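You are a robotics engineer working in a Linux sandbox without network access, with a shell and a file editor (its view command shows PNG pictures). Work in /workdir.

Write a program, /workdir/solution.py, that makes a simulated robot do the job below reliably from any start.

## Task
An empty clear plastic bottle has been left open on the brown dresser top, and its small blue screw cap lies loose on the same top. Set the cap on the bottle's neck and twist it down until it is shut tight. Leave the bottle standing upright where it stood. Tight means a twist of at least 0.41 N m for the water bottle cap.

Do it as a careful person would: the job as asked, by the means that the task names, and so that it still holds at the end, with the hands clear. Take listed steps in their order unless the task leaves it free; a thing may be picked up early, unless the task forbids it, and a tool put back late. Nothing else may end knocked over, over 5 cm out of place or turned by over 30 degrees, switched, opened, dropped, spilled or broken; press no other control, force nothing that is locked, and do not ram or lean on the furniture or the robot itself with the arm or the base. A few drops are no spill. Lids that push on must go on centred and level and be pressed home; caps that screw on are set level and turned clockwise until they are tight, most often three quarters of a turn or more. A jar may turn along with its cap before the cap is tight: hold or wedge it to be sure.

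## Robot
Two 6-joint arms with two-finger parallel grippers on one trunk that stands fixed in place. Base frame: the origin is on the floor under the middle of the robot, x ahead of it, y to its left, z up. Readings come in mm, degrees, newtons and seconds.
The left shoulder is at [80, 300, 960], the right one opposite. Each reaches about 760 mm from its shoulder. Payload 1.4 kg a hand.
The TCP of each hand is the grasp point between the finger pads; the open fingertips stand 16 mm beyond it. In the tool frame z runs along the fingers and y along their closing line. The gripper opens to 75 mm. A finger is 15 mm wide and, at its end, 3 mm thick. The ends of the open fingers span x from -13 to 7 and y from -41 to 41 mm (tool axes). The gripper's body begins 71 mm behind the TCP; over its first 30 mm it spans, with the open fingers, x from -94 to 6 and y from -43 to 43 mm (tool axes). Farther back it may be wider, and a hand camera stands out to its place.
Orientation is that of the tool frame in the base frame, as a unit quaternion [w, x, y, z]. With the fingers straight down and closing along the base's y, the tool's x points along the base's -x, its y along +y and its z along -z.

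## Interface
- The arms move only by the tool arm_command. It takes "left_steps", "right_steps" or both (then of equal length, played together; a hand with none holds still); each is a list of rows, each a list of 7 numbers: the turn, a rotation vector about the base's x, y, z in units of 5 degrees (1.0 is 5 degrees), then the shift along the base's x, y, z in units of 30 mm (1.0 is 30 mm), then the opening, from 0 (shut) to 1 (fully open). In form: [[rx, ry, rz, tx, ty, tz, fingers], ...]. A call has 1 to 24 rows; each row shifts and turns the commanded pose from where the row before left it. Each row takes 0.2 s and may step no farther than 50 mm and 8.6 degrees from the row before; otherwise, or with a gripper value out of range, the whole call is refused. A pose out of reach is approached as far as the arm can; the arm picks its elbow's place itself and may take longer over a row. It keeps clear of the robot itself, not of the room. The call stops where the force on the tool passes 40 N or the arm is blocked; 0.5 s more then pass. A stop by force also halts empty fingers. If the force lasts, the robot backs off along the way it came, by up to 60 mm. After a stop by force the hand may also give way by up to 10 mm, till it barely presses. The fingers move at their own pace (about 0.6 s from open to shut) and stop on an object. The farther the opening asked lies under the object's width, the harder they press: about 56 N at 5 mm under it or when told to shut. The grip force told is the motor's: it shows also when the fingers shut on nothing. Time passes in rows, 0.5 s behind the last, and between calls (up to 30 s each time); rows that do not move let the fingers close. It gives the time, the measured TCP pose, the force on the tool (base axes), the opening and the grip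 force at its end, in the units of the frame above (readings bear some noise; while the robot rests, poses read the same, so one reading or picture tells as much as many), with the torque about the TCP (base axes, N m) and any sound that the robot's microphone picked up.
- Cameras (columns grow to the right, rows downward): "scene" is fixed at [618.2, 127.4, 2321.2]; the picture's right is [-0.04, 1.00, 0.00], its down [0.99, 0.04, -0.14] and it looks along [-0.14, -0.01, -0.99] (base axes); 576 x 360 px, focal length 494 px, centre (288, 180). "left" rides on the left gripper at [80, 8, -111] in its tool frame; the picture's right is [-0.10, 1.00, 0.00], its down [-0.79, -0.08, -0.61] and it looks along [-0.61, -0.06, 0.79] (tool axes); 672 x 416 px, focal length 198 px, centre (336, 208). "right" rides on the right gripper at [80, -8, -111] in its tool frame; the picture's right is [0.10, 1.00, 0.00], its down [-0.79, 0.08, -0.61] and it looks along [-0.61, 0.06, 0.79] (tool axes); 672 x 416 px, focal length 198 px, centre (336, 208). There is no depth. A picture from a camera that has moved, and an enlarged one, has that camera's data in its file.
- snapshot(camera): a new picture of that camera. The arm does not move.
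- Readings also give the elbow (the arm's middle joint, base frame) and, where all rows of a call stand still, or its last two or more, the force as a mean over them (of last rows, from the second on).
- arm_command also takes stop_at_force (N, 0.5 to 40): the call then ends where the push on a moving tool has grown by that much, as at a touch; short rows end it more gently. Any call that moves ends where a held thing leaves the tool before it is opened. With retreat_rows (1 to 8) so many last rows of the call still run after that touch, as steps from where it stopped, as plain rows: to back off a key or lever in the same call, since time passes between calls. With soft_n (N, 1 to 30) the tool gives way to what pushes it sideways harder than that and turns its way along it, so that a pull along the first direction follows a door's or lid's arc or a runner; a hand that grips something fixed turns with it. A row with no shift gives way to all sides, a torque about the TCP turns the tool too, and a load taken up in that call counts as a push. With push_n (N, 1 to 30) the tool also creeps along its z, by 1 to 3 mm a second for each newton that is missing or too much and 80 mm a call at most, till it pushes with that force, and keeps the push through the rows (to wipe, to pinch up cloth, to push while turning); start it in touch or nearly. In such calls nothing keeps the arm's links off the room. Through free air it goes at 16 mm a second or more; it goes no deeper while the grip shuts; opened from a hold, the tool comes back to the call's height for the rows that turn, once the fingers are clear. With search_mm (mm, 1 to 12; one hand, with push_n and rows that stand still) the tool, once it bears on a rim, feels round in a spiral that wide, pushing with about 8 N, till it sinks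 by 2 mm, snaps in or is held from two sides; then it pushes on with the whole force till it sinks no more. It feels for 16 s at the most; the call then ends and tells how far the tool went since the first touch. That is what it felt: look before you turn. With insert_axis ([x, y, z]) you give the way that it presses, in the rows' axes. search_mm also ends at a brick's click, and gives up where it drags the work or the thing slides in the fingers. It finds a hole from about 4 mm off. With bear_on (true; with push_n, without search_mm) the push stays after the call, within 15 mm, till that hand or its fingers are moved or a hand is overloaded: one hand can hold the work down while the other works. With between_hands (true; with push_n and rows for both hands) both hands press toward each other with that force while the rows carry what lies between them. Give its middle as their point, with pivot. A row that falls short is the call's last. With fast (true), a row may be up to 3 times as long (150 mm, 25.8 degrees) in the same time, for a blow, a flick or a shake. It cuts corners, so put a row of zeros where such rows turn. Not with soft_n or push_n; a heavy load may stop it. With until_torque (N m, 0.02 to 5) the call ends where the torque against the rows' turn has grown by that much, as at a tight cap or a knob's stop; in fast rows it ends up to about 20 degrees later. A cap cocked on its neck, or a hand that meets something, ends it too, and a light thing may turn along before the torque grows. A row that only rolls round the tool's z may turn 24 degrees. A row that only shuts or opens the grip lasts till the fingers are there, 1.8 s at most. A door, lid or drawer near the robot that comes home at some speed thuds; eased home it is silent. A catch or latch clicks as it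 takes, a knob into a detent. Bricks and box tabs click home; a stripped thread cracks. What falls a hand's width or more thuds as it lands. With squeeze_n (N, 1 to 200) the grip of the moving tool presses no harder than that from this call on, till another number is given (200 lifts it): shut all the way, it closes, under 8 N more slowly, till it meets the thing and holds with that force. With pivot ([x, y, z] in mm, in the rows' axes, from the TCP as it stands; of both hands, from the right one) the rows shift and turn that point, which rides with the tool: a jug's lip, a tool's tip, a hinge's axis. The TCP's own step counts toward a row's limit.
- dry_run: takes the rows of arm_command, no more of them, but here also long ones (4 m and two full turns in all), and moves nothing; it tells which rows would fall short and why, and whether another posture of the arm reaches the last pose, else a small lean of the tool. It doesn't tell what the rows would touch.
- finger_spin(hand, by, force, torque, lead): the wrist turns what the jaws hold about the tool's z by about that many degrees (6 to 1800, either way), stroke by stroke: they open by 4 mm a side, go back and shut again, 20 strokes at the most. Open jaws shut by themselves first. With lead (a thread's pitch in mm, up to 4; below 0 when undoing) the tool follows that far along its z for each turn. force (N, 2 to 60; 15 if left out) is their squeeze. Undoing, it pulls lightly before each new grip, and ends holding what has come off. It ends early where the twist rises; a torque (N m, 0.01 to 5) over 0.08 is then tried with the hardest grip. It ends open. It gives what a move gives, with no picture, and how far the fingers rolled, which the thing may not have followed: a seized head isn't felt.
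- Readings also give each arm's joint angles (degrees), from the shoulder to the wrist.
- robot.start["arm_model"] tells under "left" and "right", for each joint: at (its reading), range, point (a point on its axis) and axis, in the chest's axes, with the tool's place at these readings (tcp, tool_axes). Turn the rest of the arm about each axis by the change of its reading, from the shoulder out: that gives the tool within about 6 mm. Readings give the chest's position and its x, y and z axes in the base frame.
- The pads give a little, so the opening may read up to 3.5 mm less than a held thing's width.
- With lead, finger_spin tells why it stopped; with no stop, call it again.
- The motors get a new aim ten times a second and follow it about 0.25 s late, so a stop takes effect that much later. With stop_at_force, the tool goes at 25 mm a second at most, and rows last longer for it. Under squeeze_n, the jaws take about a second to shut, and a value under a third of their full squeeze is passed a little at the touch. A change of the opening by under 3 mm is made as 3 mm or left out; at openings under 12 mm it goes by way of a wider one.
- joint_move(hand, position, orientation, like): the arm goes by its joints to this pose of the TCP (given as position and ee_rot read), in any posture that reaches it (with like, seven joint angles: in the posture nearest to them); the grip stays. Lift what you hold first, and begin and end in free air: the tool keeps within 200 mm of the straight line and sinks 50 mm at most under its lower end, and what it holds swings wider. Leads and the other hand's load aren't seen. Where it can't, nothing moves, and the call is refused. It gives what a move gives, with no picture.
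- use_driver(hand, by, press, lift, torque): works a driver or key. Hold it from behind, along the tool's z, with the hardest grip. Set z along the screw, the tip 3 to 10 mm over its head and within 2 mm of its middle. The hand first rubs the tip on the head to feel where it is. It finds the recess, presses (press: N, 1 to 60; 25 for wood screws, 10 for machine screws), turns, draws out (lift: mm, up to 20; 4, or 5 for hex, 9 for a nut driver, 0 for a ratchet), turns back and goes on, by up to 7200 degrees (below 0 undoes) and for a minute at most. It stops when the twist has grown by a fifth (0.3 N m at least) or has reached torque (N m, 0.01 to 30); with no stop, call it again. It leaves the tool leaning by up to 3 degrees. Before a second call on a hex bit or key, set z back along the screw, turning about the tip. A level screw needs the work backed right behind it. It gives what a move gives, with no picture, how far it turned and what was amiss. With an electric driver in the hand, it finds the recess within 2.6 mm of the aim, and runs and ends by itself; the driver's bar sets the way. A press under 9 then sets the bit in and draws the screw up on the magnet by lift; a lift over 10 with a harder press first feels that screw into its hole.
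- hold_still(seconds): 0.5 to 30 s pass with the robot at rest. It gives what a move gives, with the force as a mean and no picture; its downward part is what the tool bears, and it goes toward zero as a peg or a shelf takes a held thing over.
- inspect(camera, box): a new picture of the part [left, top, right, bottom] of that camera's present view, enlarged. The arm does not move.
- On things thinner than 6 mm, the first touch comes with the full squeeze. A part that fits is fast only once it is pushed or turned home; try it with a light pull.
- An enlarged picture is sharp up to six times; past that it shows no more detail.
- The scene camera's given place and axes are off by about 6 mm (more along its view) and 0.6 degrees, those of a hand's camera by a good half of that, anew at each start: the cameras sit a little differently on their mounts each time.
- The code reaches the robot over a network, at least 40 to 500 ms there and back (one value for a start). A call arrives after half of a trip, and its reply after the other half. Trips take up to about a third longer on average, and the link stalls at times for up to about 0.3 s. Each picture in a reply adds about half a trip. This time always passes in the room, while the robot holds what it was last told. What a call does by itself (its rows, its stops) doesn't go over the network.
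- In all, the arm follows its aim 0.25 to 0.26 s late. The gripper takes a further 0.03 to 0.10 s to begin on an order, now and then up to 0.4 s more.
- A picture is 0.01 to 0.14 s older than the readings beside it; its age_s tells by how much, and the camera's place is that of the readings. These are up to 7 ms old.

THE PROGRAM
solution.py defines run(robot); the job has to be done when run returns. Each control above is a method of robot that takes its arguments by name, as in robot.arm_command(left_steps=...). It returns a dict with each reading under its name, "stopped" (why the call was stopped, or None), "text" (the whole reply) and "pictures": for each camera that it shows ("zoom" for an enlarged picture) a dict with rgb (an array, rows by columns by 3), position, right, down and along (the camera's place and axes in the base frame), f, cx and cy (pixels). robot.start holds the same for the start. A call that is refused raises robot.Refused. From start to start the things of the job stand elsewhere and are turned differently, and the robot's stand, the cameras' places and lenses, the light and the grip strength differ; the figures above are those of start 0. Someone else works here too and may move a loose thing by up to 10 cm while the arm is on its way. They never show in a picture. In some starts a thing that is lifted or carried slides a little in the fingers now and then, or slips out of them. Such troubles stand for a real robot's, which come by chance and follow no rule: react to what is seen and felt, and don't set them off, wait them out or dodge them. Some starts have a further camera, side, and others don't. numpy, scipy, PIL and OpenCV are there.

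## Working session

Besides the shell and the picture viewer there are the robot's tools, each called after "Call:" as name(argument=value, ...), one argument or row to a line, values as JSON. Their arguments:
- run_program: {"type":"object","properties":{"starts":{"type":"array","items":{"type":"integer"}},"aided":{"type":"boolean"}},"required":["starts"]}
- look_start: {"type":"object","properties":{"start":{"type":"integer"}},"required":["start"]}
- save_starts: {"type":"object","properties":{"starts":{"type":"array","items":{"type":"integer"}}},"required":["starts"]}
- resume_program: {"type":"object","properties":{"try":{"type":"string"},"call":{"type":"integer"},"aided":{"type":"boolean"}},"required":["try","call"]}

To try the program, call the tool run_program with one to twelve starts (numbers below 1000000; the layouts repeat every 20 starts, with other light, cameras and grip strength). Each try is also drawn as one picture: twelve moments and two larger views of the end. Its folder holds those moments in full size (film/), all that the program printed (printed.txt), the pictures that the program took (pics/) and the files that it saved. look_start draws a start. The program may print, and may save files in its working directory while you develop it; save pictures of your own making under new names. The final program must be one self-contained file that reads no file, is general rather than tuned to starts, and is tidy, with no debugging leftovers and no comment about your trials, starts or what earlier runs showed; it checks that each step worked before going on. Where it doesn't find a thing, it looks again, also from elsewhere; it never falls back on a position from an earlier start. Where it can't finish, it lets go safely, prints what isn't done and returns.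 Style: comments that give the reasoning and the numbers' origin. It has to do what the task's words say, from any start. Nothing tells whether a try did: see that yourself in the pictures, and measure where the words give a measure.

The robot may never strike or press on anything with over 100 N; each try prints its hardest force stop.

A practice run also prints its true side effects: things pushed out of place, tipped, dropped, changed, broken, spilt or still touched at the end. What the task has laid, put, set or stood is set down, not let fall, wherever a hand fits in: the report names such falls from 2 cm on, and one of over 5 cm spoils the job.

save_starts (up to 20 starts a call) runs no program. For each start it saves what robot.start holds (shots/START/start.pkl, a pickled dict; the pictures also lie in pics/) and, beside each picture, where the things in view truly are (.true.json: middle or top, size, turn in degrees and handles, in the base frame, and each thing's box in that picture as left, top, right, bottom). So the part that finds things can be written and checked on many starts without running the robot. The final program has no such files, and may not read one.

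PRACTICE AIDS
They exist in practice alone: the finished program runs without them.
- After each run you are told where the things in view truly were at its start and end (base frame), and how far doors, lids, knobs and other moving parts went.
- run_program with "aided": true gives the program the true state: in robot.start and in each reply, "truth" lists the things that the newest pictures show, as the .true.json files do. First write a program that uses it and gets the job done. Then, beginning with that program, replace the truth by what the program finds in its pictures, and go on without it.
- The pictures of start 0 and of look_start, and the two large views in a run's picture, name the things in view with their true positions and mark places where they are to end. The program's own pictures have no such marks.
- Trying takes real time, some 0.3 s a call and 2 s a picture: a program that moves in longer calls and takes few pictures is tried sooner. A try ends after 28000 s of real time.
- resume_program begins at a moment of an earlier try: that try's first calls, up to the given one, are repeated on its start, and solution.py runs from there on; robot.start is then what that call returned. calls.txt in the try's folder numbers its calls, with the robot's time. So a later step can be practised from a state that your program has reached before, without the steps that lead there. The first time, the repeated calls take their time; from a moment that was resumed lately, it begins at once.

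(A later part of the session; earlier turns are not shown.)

Call:
run_program(
  starts=[100,101,106,110,111,113,114,117,119,102,103,104],
)

```text
start 100: the program ran to its end; ended at 180 s after 147 calls; force stops 0; side effects: none; picture: runs/025_start100/film.png
truly, at the start (base frame, mm): water bottle middle [584.0, 16.0, 1033.0], turned 81.0 degrees; water bottle cap middle [620.0, 270.0, 930.0], turned -180.0 degrees; walnut middle [641.0, -335.0, 938.0], turned 110.0 degrees; walnut middle [661.0, -294.0, 939.0], turned 123.0 degrees; walnut middle [658.0, -365.0, 942.0], turned 42.0 degrees; dresser top drawer middle [663.0, 220.0, 785.0], slid to 0.0 (shut 0.0, open 300.0); nut bowl middle [690.0, -328.0, 940.0], turned -180.0 degrees; walnut middle [699.0, -294.0, 941.0], turned -21.0 degrees; walnut middle [697.0, -332.0, 941.0], turned 25.0 degrees; walnut middle [709.0, -363.0, 939.0], turned 60.0 degrees; walnut middle [731.0, -312.0, 942.0], turned -129.0 degrees; pomegranate middle [726.0, -527.0, 957.0], turned -175.0 degrees; dresser third drawer middle [663.0, 220.0, 592.0], slid to 0.0 (shut 0.0, open 300.0); sideboard left door middle [520.0, -198.0, 515.0], turned to 0.0 degrees (shut 0.0, open 95.0); pomegranate middle [672.0, -590.0, 953.0], turned 114.0 degrees; pomegranate bowl middle [710.0, -598.0, 948.0], turned -180.0 degrees
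truly, at the end (base frame, mm): water bottle middle [587.0, 18.0, 1034.0], turned 78.0 degrees; water bottle cap middle [587.0, 18.0, 1141.0], turned -126.0 degrees; walnut middle [661.0, -294.0, 939.0], turned 123.0 degrees; walnut middle [699.0, -294.0, 941.0], turned -21.0 degrees; walnut middle [641.0, -335.0, 938.0], turned 110.0 degrees; nut bowl middle [690.0, -328.0, 940.0], turned -180.0 degrees; walnut middle [697.0, -332.0, 941.0], turned 25.0 degrees; walnut middle [658.0, -365.0, 942.0], turned 42.0 degrees; walnut middle [731.0, -312.0, 942.0], turned -129.0 degrees; store light switch middle [570.0, 636.0, 1250.0], turned to 7.0 degrees (shut -7.0, open 7.0); nougat tin lid middle [879.0, -58.0, 1025.0], turned to -0.0 degrees (shut 0.0, open 115.0); mulberries tin lid middle [879.0, 52.0, 1025.0], turned to -0.0 degrees (shut 0.0, open 115.0); nougat tin middle [880.0, -58.0, 972.0], turned -90.0 degrees; rock sugar tin lid middle [879.0, -168.0, 1025.0], turned to -0.0 degrees (shut 0.0, open 115.0); walnut middle [709.0, -363.0, 939.0], turned 60.0 degrees; mulberries tin middle [880.0, 52.0, 972.0], turned -90.0 degrees
truly, parts that move: dresser top drawer slides from 0 (shut) to 300 (open) mm: 0 at the start, 0 to 0 on the way, 0 at the end; dresser third drawer slides from 0 (shut) to 300 (open) mm: 0 at the start, 0 to 0 on the way, 0 at the end; sideboard left door turns from 0 (shut) to 95 (open) degrees: 0 at the start, 0 to 0 on the way, 0 at the end; sideboard right door turns from 0 (shut) to 95 (open) degrees: 0 at the start, 0 to 0 on the way, 0 at the end; store light switch turns from -7 (shut) to 7 (open) degrees: 7 at the start, 7 to 7 on the way, 7 at the end; nougat tin lid turns from 0 (shut) to 115 (open) degrees: -0 at the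 start, -0 to -0 on the way, -0 at the end; mulberries tin lid turns from 0 (shut) to 115 (open) degrees: -0 at the start, -0 to -0 on the way, -0 at the end; rock sugar tin lid turns from 0 (shut) to 115 (open) degrees: -0 at the start, -0 to -0 on the way, -0 at the end
Done: the cap is tight and the bottle stands where it stood.

start 101: the program ran to its end; ended at 154 s after 146 calls; force stops 0; side effects: none; picture: runs/025_start101/film.png
truly, at the start (base frame, mm): water bottle middle [533.0, 107.0, 1033.0], turned 47.0 degrees; walnut middle [532.0, -267.0, 938.0], turned 110.0 degrees; walnut middle [549.0, -297.0, 942.0], turned 42.0 degrees; walnut middle [552.0, -226.0, 939.0], turned 123.0 degrees; nut bowl middle [581.0, -260.0, 940.0], turned -180.0 degrees; walnut middle [588.0, -264.0, 941.0], turned 25.0 degrees; walnut middle [600.0, -295.0, 939.0], turned 60.0 degrees; walnut middle [622.0, -244.0, 942.0], turned -129.0 degrees; water bottle cap middle [620.0, 220.0, 930.0], turned -180.0 degrees; pomegranate middle [617.0, -459.0, 957.0], turned -175.0 degrees; pomegranate middle [563.0, -522.0, 953.0], turned 114.0 degrees; dresser top drawer middle [663.0, 170.0, 785.0], slid to 0.0 (shut 0.0, open 300.0); pomegranate bowl middle [601.0, -530.0, 948.0], turned -180.0 degrees; pomegranate middle [587.0, -613.0, 963.0], turned -76.0 degrees; pistachios tin middle [771.0, 340.0, 972.0], turned -90.0 degrees; sideboard left door middle [520.0, -248.0, 515.0], turned to 0.0 degrees (shut 0.0, open 95.0)
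truly, at the end (base frame, mm): water bottle middle [535.0, 110.0, 1034.0], turned 50.0 degrees; water bottle cap middle [534.0, 109.0, 1141.0], turned -104.0 degrees; walnut middle [552.0, -226.0, 939.0], turned 123.0 degrees; nougat tin lid middle [770.0, 10.0, 1025.0], turned to -0.0 degrees (shut 0.0, open 115.0); walnut middle [590.0, -226.0, 941.0], turned -21.0 degrees; mulberries tin lid middle [770.0, 120.0, 1025.0], turned to -0.0 degrees (shut 0.0, open 115.0); walnut middle [532.0, -267.0, 938.0], turned 110.0 degrees; nougat tin middle [771.0, 10.0, 972.0], turned -90.0 degrees; rock sugar tin lid middle [770.0, -100.0, 1025.0], turned to -0.0 degrees (shut 0.0, open 115.0); mulberries tin middle [771.0, 120.0, 972.0], turned -90.0 degrees; nut bowl middle [581.0, -260.0, 940.0], turned -180.0 degrees; walnut middle [622.0, -244.0, 942.0], turned -129.0 degrees; walnut middle [588.0, -264.0, 941.0], turned 25.0 degrees; store light switch middle [570.0, 586.0, 1250.0], turned to 7.0 degrees (shut -7.0, open 7.0); rock sugar tin middle [771.0, -100.0, 972.0], turned -90.0 degrees; walnut middle [549.0, -297.0, 942.0], turned 42.0 degrees
truly, parts that move: dresser top drawer slides from 0 (shut) to 300 (open) mm: 0 at the start, 0 to 0 on the way, 0 at the end; sideboard left door turns from 0 (shut) to 95 (open) degrees: 0 at the start, 0 to 0 on the way, 0 at the end; store light switch turns from -7 (shut) to 7 (open) degrees: 7 at the start, 7 to 7 on the way, 7 at the end; melon seeds tin lid turns from 0 (shut) to 115 (open) degrees: -0 at the start, -0 to -0 on the way, -0 at the end; raisins tin lid turns from 0 (shut) to 115 (open) degrees: -0 at the start, -0 to -0 on the way, -0 at the end; pistachios tin lid turns from 0 (shut) to 115 (open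) degrees: -0 at the start, -0 to -0 on the way, -0 at the end; rock sugar tin lid turns from 0 (shut) to 115 (open) degrees: -0 at the start, -0 to -0 on the way, -0 at the end; nougat tin lid turns from 0 (shut) to 115 (open) degrees: -0 at the start, -0 to -0 on the way, -0 at the end
Done: the cap is tight and the bottle stands where it stood.

start 106: the program ran to its end; ended at 206 s after 159 calls; force stops 0; side effects: none; picture: runs/025_start106/film.png
truly, at the start (base frame, mm): water bottle middle [667.0, 127.0, 1033.0], turned -79.0 degrees; water bottle cap middle [670.0, 220.0, 930.0], turned -180.0 degrees; walnut middle [691.0, -330.0, 938.0], turned 110.0 degrees; walnut middle [711.0, -289.0, 939.0], turned 123.0 degrees; walnut middle [708.0, -360.0, 942.0], turned 42.0 degrees; nut bowl middle [740.0, -323.0, 940.0], turned -180.0 degrees; dresser top drawer middle [713.0, 170.0, 785.0], slid to 0.0 (shut 0.0, open 300.0); walnut middle [749.0, -289.0, 941.0], turned -21.0 degrees; walnut middle [747.0, -327.0, 941.0], turned 25.0 degrees; walnut middle [759.0, -358.0, 939.0], turned 60.0 degrees; walnut middle [781.0, -307.0, 942.0], turned -129.0 degrees; sideboard left door middle [570.0, -248.0, 515.0], turned to 0.0 degrees (shut 0.0, open 95.0); pomegranate middle [722.0, -585.0, 953.0], turned 114.0 degrees; pomegranate middle [776.0, -522.0, 957.0], turned -175.0 degrees; dresser third drawer middle [713.0, 170.0, 592.0], slid to 0.0 (shut 0.0, open 300.0)
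truly, at the end (base frame, mm): water bottle middle [670.0, 125.0, 1034.0], turned -73.0 degrees; water bottle cap middle [671.0, 124.0, 1141.0], turned -114.0 degrees; dresser top drawer middle [713.0, 170.0, 785.0], slid to 0.0 (shut 0.0, open 300.0); mulberries tin lid middle [929.0, 57.0, 1025.0], turned to -0.0 degrees (shut 0.0, open 115.0); raisins tin lid middle [929.0, 167.0, 1025.0], turned to -0.0 degrees (shut 0.0, open 115.0); nougat tin lid middle [929.0, -53.0, 1025.0], turned to -0.0 degrees (shut 0.0, open 115.0); mulberries tin middle [930.0, 57.0, 972.0], turned -90.0 degrees; raisins tin middle [930.0, 167.0, 972.0], turned -90.0 degrees; nougat tin middle [930.0, -53.0, 972.0], turned -90.0 degrees; store light switch middle [620.0, 586.0, 1250.0], turned to 7.0 degrees (shut -7.0, open 7.0); walnut middle [711.0, -289.0, 939.0], turned 123.0 degrees; walnut middle [749.0, -289.0, 941.0], turned -21.0 degrees; pistachios tin lid middle [929.0, 277.0, 1025.0], turned to -0.0 degrees (shut 0.0, open 115.0); rock sugar tin lid middle [929.0, -163.0, 1025.0], turned to -0.0 degrees (shut 0.0, open 115.0); walnut middle [691.0, -330.0, 938.0], turned 110.0 degrees; pistachios tin middle [930.0, 277.0, 972.0], turned -90.0 degrees
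truly, parts that move: dresser top drawer slides from 0 (shut) to 300 (open) mm: 0 at the start, 0 to 0 on the way, 0 at the end; sideboard left door turns from 0 (shut) to 95 (open) degrees: 0 at the start, 0 to 0 on the way, 0 at the end; dresser third drawer slides from 0 (shut) to 300 (open) mm: 0 at the start, 0 to 0 on the way, 0 at the end; store light switch turns from -7 (shut) to 7 (open) degrees: 7 at the start, 7 to 7 on the way, 7 at the end; mulberries tin lid turns from 0 (shut) to 115 (open) degrees: -0 at the start, -0 to -0 on the way, -0 at the end; nougat tin lid turns from 0 (shut) to 115 (open) degrees: -0 at the start, -0 to -0 on the way, -0 at the end; raisins tin lid turns from 0 (shut) to 115 (open) degrees: -0 at the start, -0 to -0 on the way, -0 at the end; rock sugar tin lid turns from 0 (shut) to 115 (open) degrees: -0 at the start, -0 to -0 on the way, -0 at the end
Done: the cap is tight and the bottle stands where it stood.

start 110: the program ran to its end; ended at 239 s after 174 calls; force stops 0; side effects: none; picture: runs/025_start110/film.png
truly, at the start (base frame, mm): water bottle middle [629.0, -103.0, 1033.0], turned 11.0 degrees; walnut middle [647.0, -317.0, 938.0], turned 110.0 degrees; walnut middle [667.0, -276.0, 939.0], turned 123.0 degrees; walnut middle [664.0, -347.0, 942.0], turned 42.0 degrees; nut bowl middle [696.0, -310.0, 940.0], turned -180.0 degrees; water bottle cap middle [670.0, 170.0, 930.0], turned -180.0 degrees; walnut middle [703.0, -314.0, 941.0], turned 25.0 degrees; walnut middle [705.0, -276.0, 941.0], turned -21.0 degrees; walnut middle [715.0, -345.0, 939.0], turned 60.0 degrees; walnut middle [737.0, -294.0, 942.0], turned -129.0 degrees; dresser top drawer middle [713.0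, 120.0, 785.0], slid to 0.0 (shut 0.0, open 300.0); pomegranate middle [678.0, -572.0, 953.0], turned 114.0 degrees; sideboard left door middle [570.0, -298.0, 515.0], turned to 0.0 degrees (shut 0.0, open 95.0); pomegranate bowl middle [716.0, -580.0, 948.0], turned -180.0 degrees
truly, at the end (base frame, mm): water bottle middle [632.0, -104.0, 1034.0], turned 5.0 degrees; water bottle cap middle [632.0, -104.0, 1141.0], turned -125.0 degrees; walnut middle [667.0, -276.0, 939.0], turned 123.0 degrees; walnut middle [647.0, -317.0, 938.0], turned 110.0 degrees; walnut middle [705.0, -276.0, 941.0], turned -21.0 degrees; nut bowl middle [696.0, -310.0, 940.0], turned -180.0 degrees; walnut middle [664.0, -347.0, 942.0], turned 42.0 degrees; walnut middle [703.0, -314.0, 941.0], turned 25.0 degrees; walnut middle [737.0, -294.0, 942.0], turned -129.0 degrees; walnut middle [715.0, -345.0, 939.0], turned 60.0 degrees; rock sugar tin lid middle [885.0, -150.0, 1025.0], turned to -0.0 degrees (shut 0.0, open 115.0); store light switch middle [620.0, 536.0, 1250.0], turned to 7.0 degrees (shut -7.0, open 7.0); nougat tin lid middle [885.0, -40.0, 1025.0], turned to -0.0 degrees (shut 0.0, open 115.0); rock sugar tin middle [886.0, -150.0, 972.0], turned -90.0 degrees; melon seeds tin lid middle [885.0, -260.0, 1025.0], turned to -0.0 degrees (shut 0.0, open 115.0); nougat tin middle [886.0, -40.0, 972.0], turned -90.0 degrees
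truly, parts that move: dresser top drawer slides from 0 (shut) to 300 (open) mm: 0 at the start, 0 to 0 on the way, 0 at the end; sideboard left door turns from 0 (shut) to 95 (open) degrees: 0 at the start, 0 to 0 on the way, 0 at the end; store light switch turns from -7 (shut) to 7 (open) degrees: 7 at the start, 7 to 7 on the way, 7 at the end; store door turns from 0 (shut) to 100 (open) degrees: 0 at the start, 0 to 0 on the way, 0 at the end; rock sugar tin lid turns from 0 (shut) to 115 (open) degrees: -0 at the start, -0 to -0 on the way, -0 at the end; melon seeds tin lid turns from 0 (shut) to 115 (open) degrees: -0 at the start, -0 to -0 on the way, -0 at the end; nougat tin lid turns from 0 (shut) to 115 (open) degrees: -0 at the start, -0 to -0 on the way, -0 at the end; mulberries tin lid turns from 0 (shut) to 115 (open) degrees: -0 at the start, -0 to -0 on the way, -0 at the end
Done: the cap is tight and the bottle stands where it stood.

start 111: the program ran to its end; ended at 270 s after 170 calls; force stops 0; side effects: none; picture: runs/025_start111/film.png
truly, at the start (base frame, mm): water bottle middle [741.0, 6.0, 1033.0], turned 105.0 degrees; water bottle cap middle [620.0, 220.0, 930.0], turned -180.0 degrees; walnut middle [641.0, -388.0, 938.0], turned 110.0 degrees; walnut middle [661.0, -347.0, 939.0], turned 123.0 degrees; walnut middle [658.0, -418.0, 942.0], turned 42.0 degrees; nut bowl middle [690.0, -381.0, 940.0], turned -180.0 degrees; walnut middle [699.0, -347.0, 941.0], turned -21.0 degrees; walnut middle [697.0, -385.0, 941.0], turned 25.0 degrees; dresser top drawer middle [663.0, 170.0, 785.0], slid to 0.0 (shut 0.0, open 300.0); walnut middle [709.0, -416.0, 939.0], turned 60.0 degrees; walnut middle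 [731.0, -365.0, 942.0], turned -129.0 degrees; sideboard left door middle [520.0, -248.0, 515.0], turned to 0.0 degrees (shut 0.0, open 95.0); dresser third drawer middle [663.0, 170.0, 592.0], slid to 0.0 (shut 0.0, open 300.0); pomegranate middle [726.0, -580.0, 957.0], turned -175.0 degrees; pomegranate middle [672.0, -643.0, 953.0], turned 114.0 degrees
truly, at the end (base frame, mm): water bottle middle [738.0, 5.0, 1034.0], turned 105.0 degrees; water bottle cap middle [738.0, 5.0, 1141.0], turned -124.0 degrees; mulberries tin lid middle [879.0, -1.0, 1025.0], turned to -0.0 degrees (shut 0.0, open 115.0); nougat tin lid middle [879.0, -111.0, 1025.0], turned to -0.0 degrees (shut 0.0, open 115.0); mulberries tin middle [880.0, -1.0, 972.0], turned -90.0 degrees; nougat tin middle [880.0, -111.0, 972.0], turned -90.0 degrees; raisins tin lid middle [879.0, 109.0, 1025.0], turned to -0.0 degrees (shut 0.0, open 115.0); rock sugar tin lid middle [879.0, -221.0, 1025.0], turned to -0.0 degrees (shut 0.0, open 115.0); raisins tin middle [880.0, 109.0, 972.0], turned -90.0 degrees; rock sugar tin middle [880.0, -221.0, 972.0], turned -90.0 degrees; walnut middle [661.0, -347.0, 939.0], turned 123.0 degrees; walnut middle [699.0, -347.0, 941.0], turned -21.0 degrees; store light switch middle [570.0, 586.0, 1250.0], turned to 7.0 degrees (shut -7.0, open 7.0); pistachios tin lid middle [879.0, 219.0, 1025.0], turned to -0.0 degrees (shut 0.0, open 115.0); dresser top drawer middle [663.0, 170.0, 785.0], slid to 0.0 (shut 0.0, open 300.0); walnut middle [731.0, -365.0, 942.0], turned -129.0 degrees
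truly, parts that move: dresser top drawer slides from 0 (shut) to 300 (open) mm: 0 at the start, 0 to 0 on the way, 0 at the end; sideboard left door turns from 0 (shut) to 95 (open) degrees: 0 at the start, 0 to 0 on the way, 0 at the end; dresser third drawer slides from 0 (shut) to 300 (open) mm: 0 at the start, 0 to 0 on the way, 0 at the end; store light switch turns from -7 (shut) to 7 (open) degrees: 7 at the start, 7 to 7 on the way, 7 at the end; nougat tin lid turns from 0 (shut) to 115 (open) degrees: -0 at the start, -0 to -0 on the way, -0 at the end; mulberries tin lid turns from 0 (shut) to 115 (open) degrees: -0 at the start, -0 to -0 on the way, -0 at the end; rock sugar tin lid turns from 0 (shut) to 115 (open) degrees: -0 at the start, -0 to -0 on the way, -0 at the end; raisins tin lid turns from 0 (shut) to 115 (open) degrees: -0 at the start, -0 to -0 on the way, -0 at the end
Done: the cap is tight and the bottle stands where it stood.

start 113: the program ran to its end; ended at 162 s after 146 calls; force stops 0; side effects: none; picture: runs/025_start113/film.png
truly, at the start (base frame, mm): water bottle middle [645.0, 38.0, 1033.0], turned -171.0 degrees; water bottle cap middle [670.0, 170.0, 930.0], turned -180.0 degrees; walnut middle [691.0, -400.0, 938.0], turned 110.0 degrees; walnut middle [711.0, -359.0, 939.0], turned 123.0 degrees; walnut middle [708.0, -430.0, 942.0], turned 42.0 degrees; nut bowl middle [740.0, -393.0, 940.0], turned -180.0 degrees; walnut middle [747.0, -397.0, 941.0], turned 25.0 degrees; dresser top drawer middle [713.0, 120.0, 785.0], slid to 0.0 (shut 0.0, open 300.0); walnut middle [759.0, -428.0, 939.0], turned 60.0 degrees; walnut middle [781.0, -377.0, 942.0], turned -129.0 degrees; sideboard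 left door middle [570.0, -298.0, 515.0], turned to 0.0 degrees (shut 0.0, open 95.0)
truly, at the end (base frame, mm): water bottle middle [648.0, 37.0, 1034.0], turned -169.0 degrees; water bottle cap middle [647.0, 37.0, 1141.0], turned -113.0 degrees; store light switch middle [620.0, 536.0, 1250.0], turned to 7.0 degrees (shut -7.0, open 7.0); dresser top drawer middle [713.0, 120.0, 785.0], slid to 0.0 (shut 0.0, open 300.0); mulberries tin lid middle [929.0, -13.0, 1025.0], turned to -0.0 degrees (shut 0.0, open 115.0); walnut middle [711.0, -359.0, 939.0], turned 123.0 degrees; nougat tin lid middle [929.0, -123.0, 1025.0], turned to -0.0 degrees (shut 0.0, open 115.0); mulberries tin middle [930.0, -13.0, 972.0], turned -90.0 degrees; raisins tin lid middle [929.0, 97.0, 1025.0], turned to -0.0 degrees (shut 0.0, open 115.0); nougat tin middle [930.0, -123.0, 972.0], turned -90.0 degrees; walnut middle [749.0, -359.0, 941.0], turned -21.0 degrees; store door middle [20.0, 572.0, 999.0], turned to 0.0 degrees (shut 0.0, open 100.0); raisins tin middle [930.0, 97.0, 972.0], turned -90.0 degrees; walnut middle [691.0, -400.0, 938.0], turned 110.0 degrees; rock sugar tin lid middle [929.0, -233.0, 1025.0], turned to -0.0 degrees (shut 0.0, open 115.0); nut bowl middle [740.0, -393.0, 940.0], turned -180.0 degrees
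truly, parts that move: dresser top drawer slides from 0 (shut) to 300 (open) mm: 0 at the start, 0 to 0 on the way, 0 at the end; sideboard left door turns from 0 (shut) to 95 (open) degrees: 0 at the start, 0 to 0 on the way, 0 at the end; store light switch turns from -7 (shut) to 7 (open) degrees: 7 at the start, 7 to 7 on the way, 7 at the end; store door turns from 0 (shut) to 100 (open) degrees: 0 at the start, 0 to 0 on the way, 0 at the end; mulberries tin lid turns from 0 (shut) to 115 (open) degrees: -0 at the start, -0 to -0 on the way, -0 at the end; nougat tin lid turns from 0 (shut) to 115 (open) degrees: -0 at the start, -0 to -0 on the way, -0 at the end; raisins tin lid turns from 0 (shut) to 115 (open) degrees: -0 at the start, -0 to -0 on the way, -0 at the end; rock sugar tin lid turns from 0 (shut) to 115 (open) degrees: -0 at the start, -0 to -0 on the way, -0 at the end
Done: the cap is tight and the bottle stands where it stood.

start 114: the program ran to its end; ended at 228 s after 153 calls; force stops 0; side effects: none; picture: runs/025_start114/film.png
truly, at the start (base frame, mm): water bottle middle [735.0, 8.0, 1033.0], turned -110.0 degrees; water bottle cap middle [670.0, 220.0, 930.0], turned -180.0 degrees; walnut middle [691.0, -379.0, 938.0], turned 110.0 degrees; walnut middle [711.0, -338.0, 939.0], turned 123.0 degrees; walnut middle [708.0, -409.0, 942.0], turned 42.0 degrees; nut bowl middle [740.0, -372.0, 940.0], turned -180.0 degrees; dresser top drawer middle [713.0, 170.0, 785.0], slid to 0.0 (shut 0.0, open 300.0); walnut middle [749.0, -338.0, 941.0], turned -21.0 degrees; walnut middle [747.0, -376.0, 941.0], turned 25.0 degrees; walnut middle [759.0, -407.0, 939.0], turned 60.0 degrees; walnut middle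 [781.0, -356.0, 942.0], turned -129.0 degrees; sideboard left door middle [570.0, -248.0, 515.0], turned to 0.0 degrees (shut 0.0, open 95.0); dresser third drawer middle [713.0, 170.0, 592.0], slid to 0.0 (shut 0.0, open 300.0)
truly, at the end (base frame, mm): water bottle middle [733.0, 5.0, 1034.0], turned -111.0 degrees; water bottle cap middle [733.0, 5.0, 1141.0], turned -125.0 degrees; mulberries tin lid middle [929.0, 8.0, 1025.0], turned to -0.0 degrees (shut 0.0, open 115.0); nougat tin lid middle [929.0, -102.0, 1025.0], turned to -0.0 degrees (shut 0.0, open 115.0); mulberries tin middle [930.0, 8.0, 972.0], turned -90.0 degrees; nougat tin middle [930.0, -102.0, 972.0], turned -90.0 degrees; walnut middle [711.0, -338.0, 939.0], turned 123.0 degrees; walnut middle [749.0, -338.0, 941.0], turned -21.0 degrees; raisins tin lid middle [929.0, 118.0, 1025.0], turned to -0.0 degrees (shut 0.0, open 115.0); rock sugar tin lid middle [929.0, -212.0, 1025.0], turned to -0.0 degrees (shut 0.0, open 115.0); raisins tin middle [930.0, 118.0, 972.0], turned -90.0 degrees; rock sugar tin middle [930.0, -212.0, 972.0], turned -90.0 degrees; walnut middle [691.0, -379.0, 938.0], turned 110.0 degrees; walnut middle [781.0, -356.0, 942.0], turned -129.0 degrees; nut bowl middle [740.0, -372.0, 940.0], turned -180.0 degrees; dresser top drawer middle [713.0, 170.0, 785.0], slid to 0.0 (shut 0.0, open 300.0)
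truly, parts that move: dresser top drawer slides from 0 (shut) to 300 (open) mm: 0 at the start, 0 to 0 on the way, 0 at the end; sideboard left door turns from 0 (shut) to 95 (open) degrees: 0 at the start, 0 to 0 on the way, 0 at the end; dresser third drawer slides from 0 (shut) to 300 (open) mm: 0 at the start, 0 to 0 on the way, 0 at the end; store light switch turns from -7 (shut) to 7 (open) degrees: 7 at the start, 7 to 7 on the way, 7 at the end; store door turns from 0 (shut) to 100 (open) degrees: 0 at the start, 0 to 0 on the way, 0 at the end; nougat tin lid turns from 0 (shut) to 115 (open) degrees: -0 at the start, -0 to -0 on the way, -0 at the end; mulberries tin lid turns from 0 (shut) to 115 (open) degrees: -0 at the start, -0 to -0 on the way, -0 at the end; rock sugar tin lid turns from 0 (shut) to 115 (open) degrees: -0 at the start, -0 to -0 on the way, -0 at the end
Done: the cap is tight and the bottle stands where it stood.

start 117: the program ran to its end; ended at 149 s after 137 calls; force stops 0; side effects: none; picture: runs/025_start117/film.png
truly, at the start (base frame, mm): water bottle middle [669.0, -40.0, 1033.0], turned -83.0 degrees; walnut middle [575.0, -267.0, 938.0], turned 110.0 degrees; walnut middle [592.0, -297.0, 942.0], turned 42.0 degrees; walnut middle [595.0, -226.0, 939.0], turned 123.0 degrees; nut bowl middle [624.0, -260.0, 940.0], turned -180.0 degrees; water bottle cap middle [620.0, 220.0, 930.0], turned -180.0 degrees; walnut middle [631.0, -264.0, 941.0], turned 25.0 degrees; walnut middle [633.0, -226.0, 941.0], turned -21.0 degrees; walnut middle [643.0, -295.0, 939.0], turned 60.0 degrees; walnut middle [665.0, -244.0, 942.0], turned -129.0 degrees; dresser top drawer middle [663.0, 170.0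, 785.0], slid to 0.0 (shut 0.0, open 300.0); pomegranate middle [660.0, -459.0, 957.0], turned -175.0 degrees; pomegranate middle [606.0, -522.0, 953.0], turned 114.0 degrees; pomegranate bowl middle [644.0, -530.0, 948.0], turned -180.0 degrees; sideboard left door middle [520.0, -248.0, 515.0], turned to 0.0 degrees (shut 0.0, open 95.0); pomegranate middle [630.0, -613.0, 963.0], turned -76.0 degrees
truly, at the end (base frame, mm): water bottle middle [674.0, -37.0, 1034.0], turned -85.0 degrees; water bottle cap middle [674.0, -37.0, 1141.0], turned -126.0 degrees; walnut middle [595.0, -226.0, 939.0], turned 123.0 degrees; walnut middle [633.0, -226.0, 941.0], turned -21.0 degrees; walnut middle [575.0, -267.0, 938.0], turned 110.0 degrees; walnut middle [665.0, -244.0, 942.0], turned -129.0 degrees; walnut middle [631.0, -264.0, 941.0], turned 25.0 degrees; nut bowl middle [624.0, -260.0, 940.0], turned -180.0 degrees; rock sugar tin lid middle [813.0, -100.0, 1025.0], turned to -0.0 degrees (shut 0.0, open 115.0); walnut middle [592.0, -297.0, 942.0], turned 42.0 degrees; walnut middle [643.0, -295.0, 939.0], turned 60.0 degrees; nougat tin lid middle [813.0, 10.0, 1025.0], turned to -0.0 degrees (shut 0.0, open 115.0); rock sugar tin middle [814.0, -100.0, 972.0], turned -90.0 degrees; melon seeds tin lid middle [813.0, -210.0, 1025.0], turned to -0.0 degrees (shut 0.0, open 115.0); nougat tin middle [814.0, 10.0, 972.0], turned -90.0 degrees; melon seeds tin middle [814.0, -210.0, 972.0], turned -90.0 degrees
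truly, parts that move: dresser top drawer slides from 0 (shut) to 300 (open) mm: 0 at the start, 0 to 0 on the way, 0 at the end; sideboard left door turns from 0 (shut) to 95 (open) degrees: 0 at the start, 0 to 0 on the way, 0 at the end; store light switch turns from -7 (shut) to 7 (open) degrees: 7 at the start, 7 to 7 on the way, 7 at the end; rock sugar tin lid turns from 0 (shut) to 115 (open) degrees: -0 at the start, -0 to -0 on the way, -0 at the end; melon seeds tin lid turns from 0 (shut) to 115 (open) degrees: -0 at the start, -0 to -0 on the way, -0 at the end; nougat tin lid turns from 0 (shut) to 115 (open) degrees: -0 at the start, -0 to -0 on the way, -0 at the end; mulberries tin lid turns from 0 (shut) to 115 (open) degrees: -0 at the start, -0 to -0 on the way, -0 at the end; dresser third drawer slides from 0 (shut) to 300 (open) mm: 0 at the start, 0 to 0 on the way, 0 at the end
Done: the cap is tight and the bottle stands where it stood.

start 119: the program ran to its end; ended at 200 s after 148 calls; force stops 0; side effects: none; picture: runs/025_start119/film.png
truly, at the start (base frame, mm): water bottle middle [717.0, 3.0, 1033.0], turned 168.0 degrees; walnut middle [641.0, -378.0, 938.0], turned 110.0 degrees; water bottle cap middle [620.0, 170.0, 930.0], turned -180.0 degrees; walnut middle [661.0, -337.0, 939.0], turned 123.0 degrees; walnut middle [658.0, -408.0, 942.0], turned 42.0 degrees; nut bowl middle [690.0, -371.0, 940.0], turned -180.0 degrees; walnut middle [699.0, -337.0, 941.0], turned -21.0 degrees; walnut middle [697.0, -375.0, 941.0], turned 25.0 degrees; walnut middle [709.0, -406.0, 939.0], turned 60.0 degrees; dresser top drawer middle [663.0, 120.0, 785.0], slid to 0.0 (shut 0.0, open 300.0); walnut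 middle [731.0, -355.0, 942.0], turned -129.0 degrees; sideboard left door middle [520.0, -298.0, 515.0], turned to 0.0 degrees (shut 0.0, open 95.0); pomegranate middle [726.0, -570.0, 957.0], turned -175.0 degrees; dresser third drawer middle [663.0, 120.0, 592.0], slid to 0.0 (shut 0.0, open 300.0); pomegranate middle [672.0, -633.0, 953.0], turned 114.0 degrees
truly, at the end (base frame, mm): water bottle middle [726.0, 7.0, 1034.0], turned 164.0 degrees; water bottle cap middle [726.0, 7.0, 1141.0], turned -120.0 degrees; nougat tin lid middle [879.0, -101.0, 1025.0], turned to -0.0 degrees (shut 0.0, open 115.0); mulberries tin lid middle [879.0, 9.0, 1025.0], turned to -0.0 degrees (shut 0.0, open 115.0); nougat tin middle [880.0, -101.0, 972.0], turned -90.0 degrees; mulberries tin middle [880.0, 9.0, 972.0], turned -90.0 degrees; rock sugar tin lid middle [879.0, -211.0, 1025.0], turned to -0.0 degrees (shut 0.0, open 115.0); raisins tin lid middle [879.0, 119.0, 1025.0], turned to -0.0 degrees (shut 0.0, open 115.0); walnut middle [661.0, -337.0, 939.0], turned 123.0 degrees; store light switch middle [570.0, 536.0, 1250.0], turned to 7.0 degrees (shut -7.0, open 7.0); rock sugar tin middle [880.0, -211.0, 972.0], turned -90.0 degrees; raisins tin middle [880.0, 119.0, 972.0], turned -90.0 degrees; walnut middle [699.0, -337.0, 941.0], turned -21.0 degrees; dresser top drawer middle [663.0, 120.0, 785.0], slid to 0.0 (shut 0.0, open 300.0); walnut middle [731.0, -355.0, 942.0], turned -129.0 degrees; walnut middle [641.0, -378.0, 938.0], turned 110.0 degrees
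truly, parts that move: dresser top drawer slides from 0 (shut) to 300 (open) mm: 0 at the start, 0 to 0 on the way, 0 at the end; sideboard left door turns from 0 (shut) to 95 (open) degrees: 0 at the start, 0 to 0 on the way, 0 at the end; dresser third drawer slides from 0 (shut) to 300 (open) mm: 0 at the start, 0 to 0 on the way, 0 at the end; store light switch turns from -7 (shut) to 7 (open) degrees: 7 at the start, 7 to 7 on the way, 7 at the end; nougat tin lid turns from 0 (shut) to 115 (open) degrees: -0 at the start, -0 to -0 on the way, -0 at the end; mulberries tin lid turns from 0 (shut) to 115 (open) degrees: -0 at the start, -0 to -0 on the way, -0 at the end; rock sugar tin lid turns from 0 (shut) to 115 (open) degrees: -0 at the start, -0 to -0 on the way, -0 at the end; raisins tin lid turns from 0 (shut) to 115 (open) degrees: -0 at the start, -0 to -0 on the way, -0 at the end
Done: the cap is tight and the bottle stands where it stood.

start 102: the program ran to its end; ended at 184 s after 155 calls; force stops 0; side effects: none; picture: runs/025_start102/film.png
truly, at the start (base frame, mm): water bottle middle [626.0, -61.0, 1033.0], turned -161.0 degrees; water bottle cap middle [620.0, 220.0, 930.0], turned -180.0 degrees; walnut middle [641.0, -379.0, 938.0], turned 110.0 degrees; walnut middle [661.0, -338.0, 939.0], turned 123.0 degrees; walnut middle [658.0, -409.0, 942.0], turned 42.0 degrees; nut bowl middle [690.0, -372.0, 940.0], turned -180.0 degrees; walnut middle [699.0, -338.0, 941.0], turned -21.0 degrees; dresser top drawer middle [663.0, 170.0, 785.0], slid to 0.0 (shut 0.0, open 300.0); walnut middle [697.0, -376.0, 941.0], turned 25.0 degrees; walnut middle [709.0, -407.0, 939.0], turned 60.0 degrees; walnut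 middle [731.0, -356.0, 942.0], turned -129.0 degrees; sideboard left door middle [520.0, -248.0, 515.0], turned to 0.0 degrees (shut 0.0, open 95.0); dresser third drawer middle [663.0, 170.0, 592.0], slid to 0.0 (shut 0.0, open 300.0); pomegranate middle [726.0, -571.0, 957.0], turned -175.0 degrees; pomegranate middle [672.0, -634.0, 953.0], turned 114.0 degrees
truly, at the end (base frame, mm): water bottle middle [628.0, -59.0, 1034.0], turned -168.0 degrees; water bottle cap middle [628.0, -59.0, 1141.0], turned -126.0 degrees; walnut middle [661.0, -338.0, 939.0], turned 123.0 degrees; walnut middle [699.0, -338.0, 941.0], turned -21.0 degrees; walnut middle [641.0, -379.0, 938.0], turned 110.0 degrees; nut bowl middle [690.0, -372.0, 940.0], turned -180.0 degrees; walnut middle [697.0, -376.0, 941.0], turned 25.0 degrees; walnut middle [731.0, -356.0, 942.0], turned -129.0 degrees; walnut middle [658.0, -409.0, 942.0], turned 42.0 degrees; store light switch middle [570.0, 586.0, 1250.0], turned to 7.0 degrees (shut -7.0, open 7.0); nougat tin lid middle [879.0, -102.0, 1025.0], turned to -0.0 degrees (shut 0.0, open 115.0); rock sugar tin lid middle [879.0, -212.0, 1025.0], turned to -0.0 degrees (shut 0.0, open 115.0); nougat tin middle [880.0, -102.0, 972.0], turned -90.0 degrees; mulberries tin lid middle [879.0, 8.0, 1025.0], turned to -0.0 degrees (shut 0.0, open 115.0); walnut middle [709.0, -407.0, 939.0], turned 60.0 degrees; rock sugar tin middle [880.0, -212.0, 972.0], turned -90.0 degrees
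truly, parts that move: dresser top drawer slides from 0 (shut) to 300 (open) mm: 0 at the start, 0 to 0 on the way, 0 at the end; sideboard left door turns from 0 (shut) to 95 (open) degrees: 0 at the start, 0 to 0 on the way, 0 at the end; dresser third drawer slides from 0 (shut) to 300 (open) mm: 0 at the start, 0 to 0 on the way, 0 at the end; store light switch turns from -7 (shut) to 7 (open) degrees: 7 at the start, 7 to 7 on the way, 7 at the end; nougat tin lid turns from 0 (shut) to 115 (open) degrees: -0 at the start, -0 to -0 on the way, -0 at the end; rock sugar tin lid turns from 0 (shut) to 115 (open) degrees: -0 at the start, -0 to -0 on the way, -0 at the end; mulberries tin lid turns from 0 (shut) to 115 (open) degrees: -0 at the start, -0 to -0 on the way, -0 at the end; raisins tin lid turns from 0 (shut) to 115 (open) degrees: -0 at the start, -0 to -0 on the way, -0 at the end
Done: the cap is tight and the bottle stands where it stood.

start 103: the program ran to its end; ended at 209 s after 146 calls; force stops 0; side effects: none; picture: runs/025_start103/film.png
truly, at the start (base frame, mm): water bottle middle [586.0, 52.0, 1033.0], turned -161.0 degrees; water bottle cap middle [620.0, 270.0, 930.0], turned -180.0 degrees; walnut middle [612.0, -217.0, 938.0], turned 110.0 degrees; walnut middle [632.0, -176.0, 939.0], turned 123.0 degrees; nut bowl middle [661.0, -210.0, 940.0], turned -180.0 degrees; walnut middle [668.0, -214.0, 941.0], turned 25.0 degrees; dresser top drawer middle [663.0, 220.0, 785.0], slid to 0.0 (shut 0.0, open 300.0); walnut middle [670.0, -176.0, 941.0], turned -21.0 degrees; pomegranate middle [643.0, -472.0, 953.0], turned 114.0 degrees; walnut middle [702.0, -194.0, 942.0], turned -129.0 degrees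; pomegranate bowl middle [681.0, -480.0, 948.0], turned -180.0 degrees; pomegranate middle [667.0, -563.0, 963.0], turned -76.0 degrees; sideboard left door middle [520.0, -198.0, 515.0], turned to 0.0 degrees (shut 0.0, open 95.0); dresser third drawer middle [663.0, 220.0, 592.0], slid to 0.0 (shut 0.0, open 300.0)
truly, at the end (base frame, mm): water bottle middle [591.0, 53.0, 1034.0], turned -164.0 degrees; water bottle cap middle [591.0, 53.0, 1141.0], turned -121.0 degrees; walnut middle [632.0, -176.0, 939.0], turned 123.0 degrees; walnut middle [612.0, -217.0, 938.0], turned 110.0 degrees; walnut middle [670.0, -176.0, 941.0], turned -21.0 degrees; nut bowl middle [661.0, -210.0, 940.0], turned -180.0 degrees; walnut middle [668.0, -214.0, 941.0], turned 25.0 degrees; walnut middle [629.0, -247.0, 942.0], turned 42.0 degrees; walnut middle [702.0, -194.0, 942.0], turned -129.0 degrees; walnut middle [680.0, -245.0, 939.0], turned 60.0 degrees; rock sugar tin lid middle [850.0, -50.0, 1025.0], turned to -0.0 degrees (shut 0.0, open 115.0); nougat tin lid middle [850.0, 60.0, 1025.0], turned to -0.0 degrees (shut 0.0, open 115.0); rock sugar tin middle [851.0, -50.0, 972.0], turned -90.0 degrees; nougat tin middle [851.0, 60.0, 972.0], turned -90.0 degrees; melon seeds tin lid middle [850.0, -160.0, 1025.0], turned to -0.0 degrees (shut 0.0, open 115.0); store light switch middle [570.0, 636.0, 1250.0], turned to 7.0 degrees (shut -7.0, open 7.0)
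truly, parts that move: dresser top drawer slides from 0 (shut) to 300 (open) mm: 0 at the start, 0 to 0 on the way, 0 at the end; sideboard left door turns from 0 (shut) to 95 (open) degrees: 0 at the start, 0 to 0 on the way, 0 at the end; dresser third drawer slides from 0 (shut) to 300 (open) mm: 0 at the start, 0 to 0 on the way, 0 at the end; store light switch turns from -7 (shut) to 7 (open) degrees: 7 at the start, 7 to 7 on the way, 7 at the end; rock sugar tin lid turns from 0 (shut) to 115 (open) degrees: -0 at the start, -0 to -0 on the way, -0 at the end; nougat tin lid turns from 0 (shut) to 115 (open) degrees: -0 at the start, -0 to -0 on the way, -0 at the end; melon seeds tin lid turns from 0 (shut) to 115 (open) degrees: -0 at the start, -0 to -0 on the way, -0 at the end; mulberries tin lid turns from 0 (shut) to 115 (open) degrees: -0 at the start, -0 to -0 on the way, -0 at the end
Done: the cap is tight and the bottle stands where it stood.

start 104: the program ran to its end; ended at 195 s after 147 calls; force stops 0; side effects: none; picture: runs/025_start104/film.png
truly, at the start (base frame, mm): water bottle middle [540.0, -6.0, 1033.0], turned 111.0 degrees; water bottle cap middle [620.0, 220.0, 930.0], turned -180.0 degrees; walnut middle [641.0, -387.0, 938.0], turned 110.0 degrees; walnut middle [661.0, -346.0, 939.0], turned 123.0 degrees; walnut middle [658.0, -417.0, 942.0], turned 42.0 degrees; nut bowl middle [690.0, -380.0, 940.0], turned -180.0 degrees; walnut middle [699.0, -346.0, 941.0], turned -21.0 degrees; dresser top drawer middle [663.0, 170.0, 785.0], slid to 0.0 (shut 0.0, open 300.0); walnut middle [697.0, -384.0, 941.0], turned 25.0 degrees; walnut middle [709.0, -415.0, 939.0], turned 60.0 degrees; walnut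 middle [731.0, -364.0, 942.0], turned -129.0 degrees; sideboard left door middle [520.0, -248.0, 515.0], turned to 0.0 degrees (shut 0.0, open 95.0); dresser third drawer middle [663.0, 170.0, 592.0], slid to 0.0 (shut 0.0, open 300.0); pomegranate middle [726.0, -579.0, 957.0], turned -175.0 degrees; pomegranate middle [672.0, -642.0, 953.0], turned 114.0 degrees
truly, at the end (base frame, mm): water bottle middle [544.0, -4.0, 1034.0], turned 109.0 degrees; water bottle cap middle [544.0, -4.0, 1141.0], turned -118.0 degrees; store light switch middle [570.0, 586.0, 1250.0], turned to 7.0 degrees (shut -7.0, open 7.0); walnut middle [661.0, -346.0, 939.0], turned 123.0 degrees; walnut middle [641.0, -387.0, 938.0], turned 110.0 degrees; walnut middle [699.0, -346.0, 941.0], turned -21.0 degrees; nut bowl middle [690.0, -380.0, 940.0], turned -180.0 degrees; walnut middle [697.0, -384.0, 941.0], turned 25.0 degrees; walnut middle [658.0, -417.0, 942.0], turned 42.0 degrees; dresser top drawer middle [663.0, 170.0, 785.0], slid to 0.0 (shut 0.0, open 300.0); walnut middle [731.0, -364.0, 942.0], turned -129.0 degrees; nougat tin lid middle [879.0, -110.0, 1025.0], turned to -0.0 degrees (shut 0.0, open 115.0); mulberries tin lid middle [879.0, 0.0, 1025.0], turned to -0.0 degrees (shut 0.0, open 115.0)
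truly, parts that move: dresser top drawer slides from 0 (shut) to 300 (open) mm: 0 at the start, 0 to 0 on the way, 0 at the end; sideboard left door turns from 0 (shut) to 95 (open) degrees: 0 at the start, 0 to 0 on the way, 0 at the end; dresser third drawer slides from 0 (shut) to 300 (open) mm: 0 at the start, 0 to 0 on the way, 0 at the end; store light switch turns from -7 (shut) to 7 (open) degrees: 7 at the start, 7 to 7 on the way, 7 at the end; nougat tin lid turns from 0 (shut) to 115 (open) degrees: -0 at the start, -0 to -0 on the way, -0 at the end; mulberries tin lid turns from 0 (shut) to 115 (open) degrees: -0 at the start, -0 to -0 on the way, -0 at the end; raisins tin lid turns from 0 (shut) to 115 (open) degrees: -0 at the start, -0 to -0 on the way, -0 at the end; rock sugar tin lid turns from 0 (shut) to 115 (open) degrees: -0 at the start, -0 to -0 on the way, -0 at the end
Done: the cap is tight and the bottle stands where it stood.
```

```bash
cd /workdir/dev && python3 sm.py 025 2>&1 | tail -80; cat build.sh
```

```text
025_start100 gauges 12 ['-10.9 [0. 0.2]'] turn 267 Mz ['0.74', '-0.64'] GAP 4.00 minel 52 NONE 0 q TTLE0.78 FREE0.93 HELD0.91 RING0.94 BOVE0.89 slide [ 1. -4.] cal 2
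025_start101 gauges 12 ['-9.8 [-0.6 0.5]'] turn 263 Mz ['0.72', '-0.6'] GAP 4.20 minel 51 NONE 0 q TTLE0.78 FREE0.92 HELD0.91 RING0.99 BOVE0.9 slide [-0. -0.] cal 2
025_start102 gauges 11 ['-10.1 [-0.1 0.4]'] turn 267 Mz ['0.76', '-0.64'] GAP 4.00 minel 52 NONE 0 q TTLE0.66 FREE0.94 HELD0.88 RING0.99 BOVE0.89 slide [-0. -5.] cal 2
025_start103 gauges 12 ['-9.9 [-0.3 0.2]'] turn 264 Mz ['0.69', '-0.63'] GAP 4.10 minel 50 NONE 0 q TTLE0.75 FREE0.91 HELD0.89 RING0.97 BOVE0.88 slide [ 0. -1.] cal 2
025_start104 gauges 11 ['-8.1 [-2.1 0.5]'] turn 265 Mz ['0.71', '-0.56'] GAP 4.10 minel 50 NONE 0 q TTLE0.79 FREE0.94 HELD0.83 RING0.99 BOVE0.92 slide [-0. -1.] cal 2
025_start106 gauges 13 ['-9.7 [-0.5 0.1]'] turn 262 Mz ['0.72', '-0.58'] GAP 4.00 minel 40 NONE 0 q TTLE0.72 FREE0.91 HELD0.92 RING0.97 BOVE0.9 slide [0. 0.] cal 2
025_start110 gauges 15 ['-10.1 [0.2 0.3]'] turn 264 Mz ['0.73', '-0.59'] GAP 4.00 minel 48 NONE 1 q TTLE0.77 FREE0.9 HELD0.89 RING1.0 BOVE0.9 slide [ 1. -4.] cal 2
025_start111 gauges 17 ['-8.7 [1.1 -0.4]'] turn 268 Mz ['0.73', '-0.56'] GAP 3.90 minel 40 NONE 0 q TTLE0.7 FREE0.92 HELD0.91 RING0.97 BOVE0.9 slide [-0.  1.] cal 2
025_start113 gauges 10 ['-11.0 [0.4 0.1]'] turn 266 Mz ['0.72', '-0.6'] GAP 4.10 minel 51 NONE 0 q TTLE0.79 FREE0.91 HELD0.92 RING0.97 BOVE0.86 slide [ 1. -4.] cal 2
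025_start114 gauges 13 ['-10.0 [0.1 0.3]'] turn 265 Mz ['0.74', '-0.59'] GAP 4.10 minel 38 NONE 0 q TTLE0.72 FREE0.91 HELD0.79 RING0.97 BOVE0.89 slide [1. 1.] cal 2
025_start117 gauges 10 ['-8.4 [-1.3 0.5]'] turn 265 Mz ['0.7', '-0.6'] GAP 4.10 minel 50 NONE 0 q TTLE0.74 FREE0.94 HELD0.83 RING1.0 BOVE0.94 slide [ 0. -1.] cal 2
025_start119 gauges 10 ['-10.0 [-0.2 0.3]'] turn 267 Mz ['0.7', '-0.53'] GAP 4.00 minel 40 NONE 0 q TTLE0.77 FREE0.93 HELD0.88 RING0.99 BOVE0.9 slide [-1. -2.] cal 2
cd /workdir/dev
if [ "$1" = final ]; then cat p0_head.py p1_vis.py p2_arm.py p3_task.py > ../solution.py; else cat p0_head.py p1_vis.py p2_arm.py p3_task.py dbg.py $1 > ../solution.py; fi
python3 -m py_compile ../solution.py && rm -rf ../__pycache__
```

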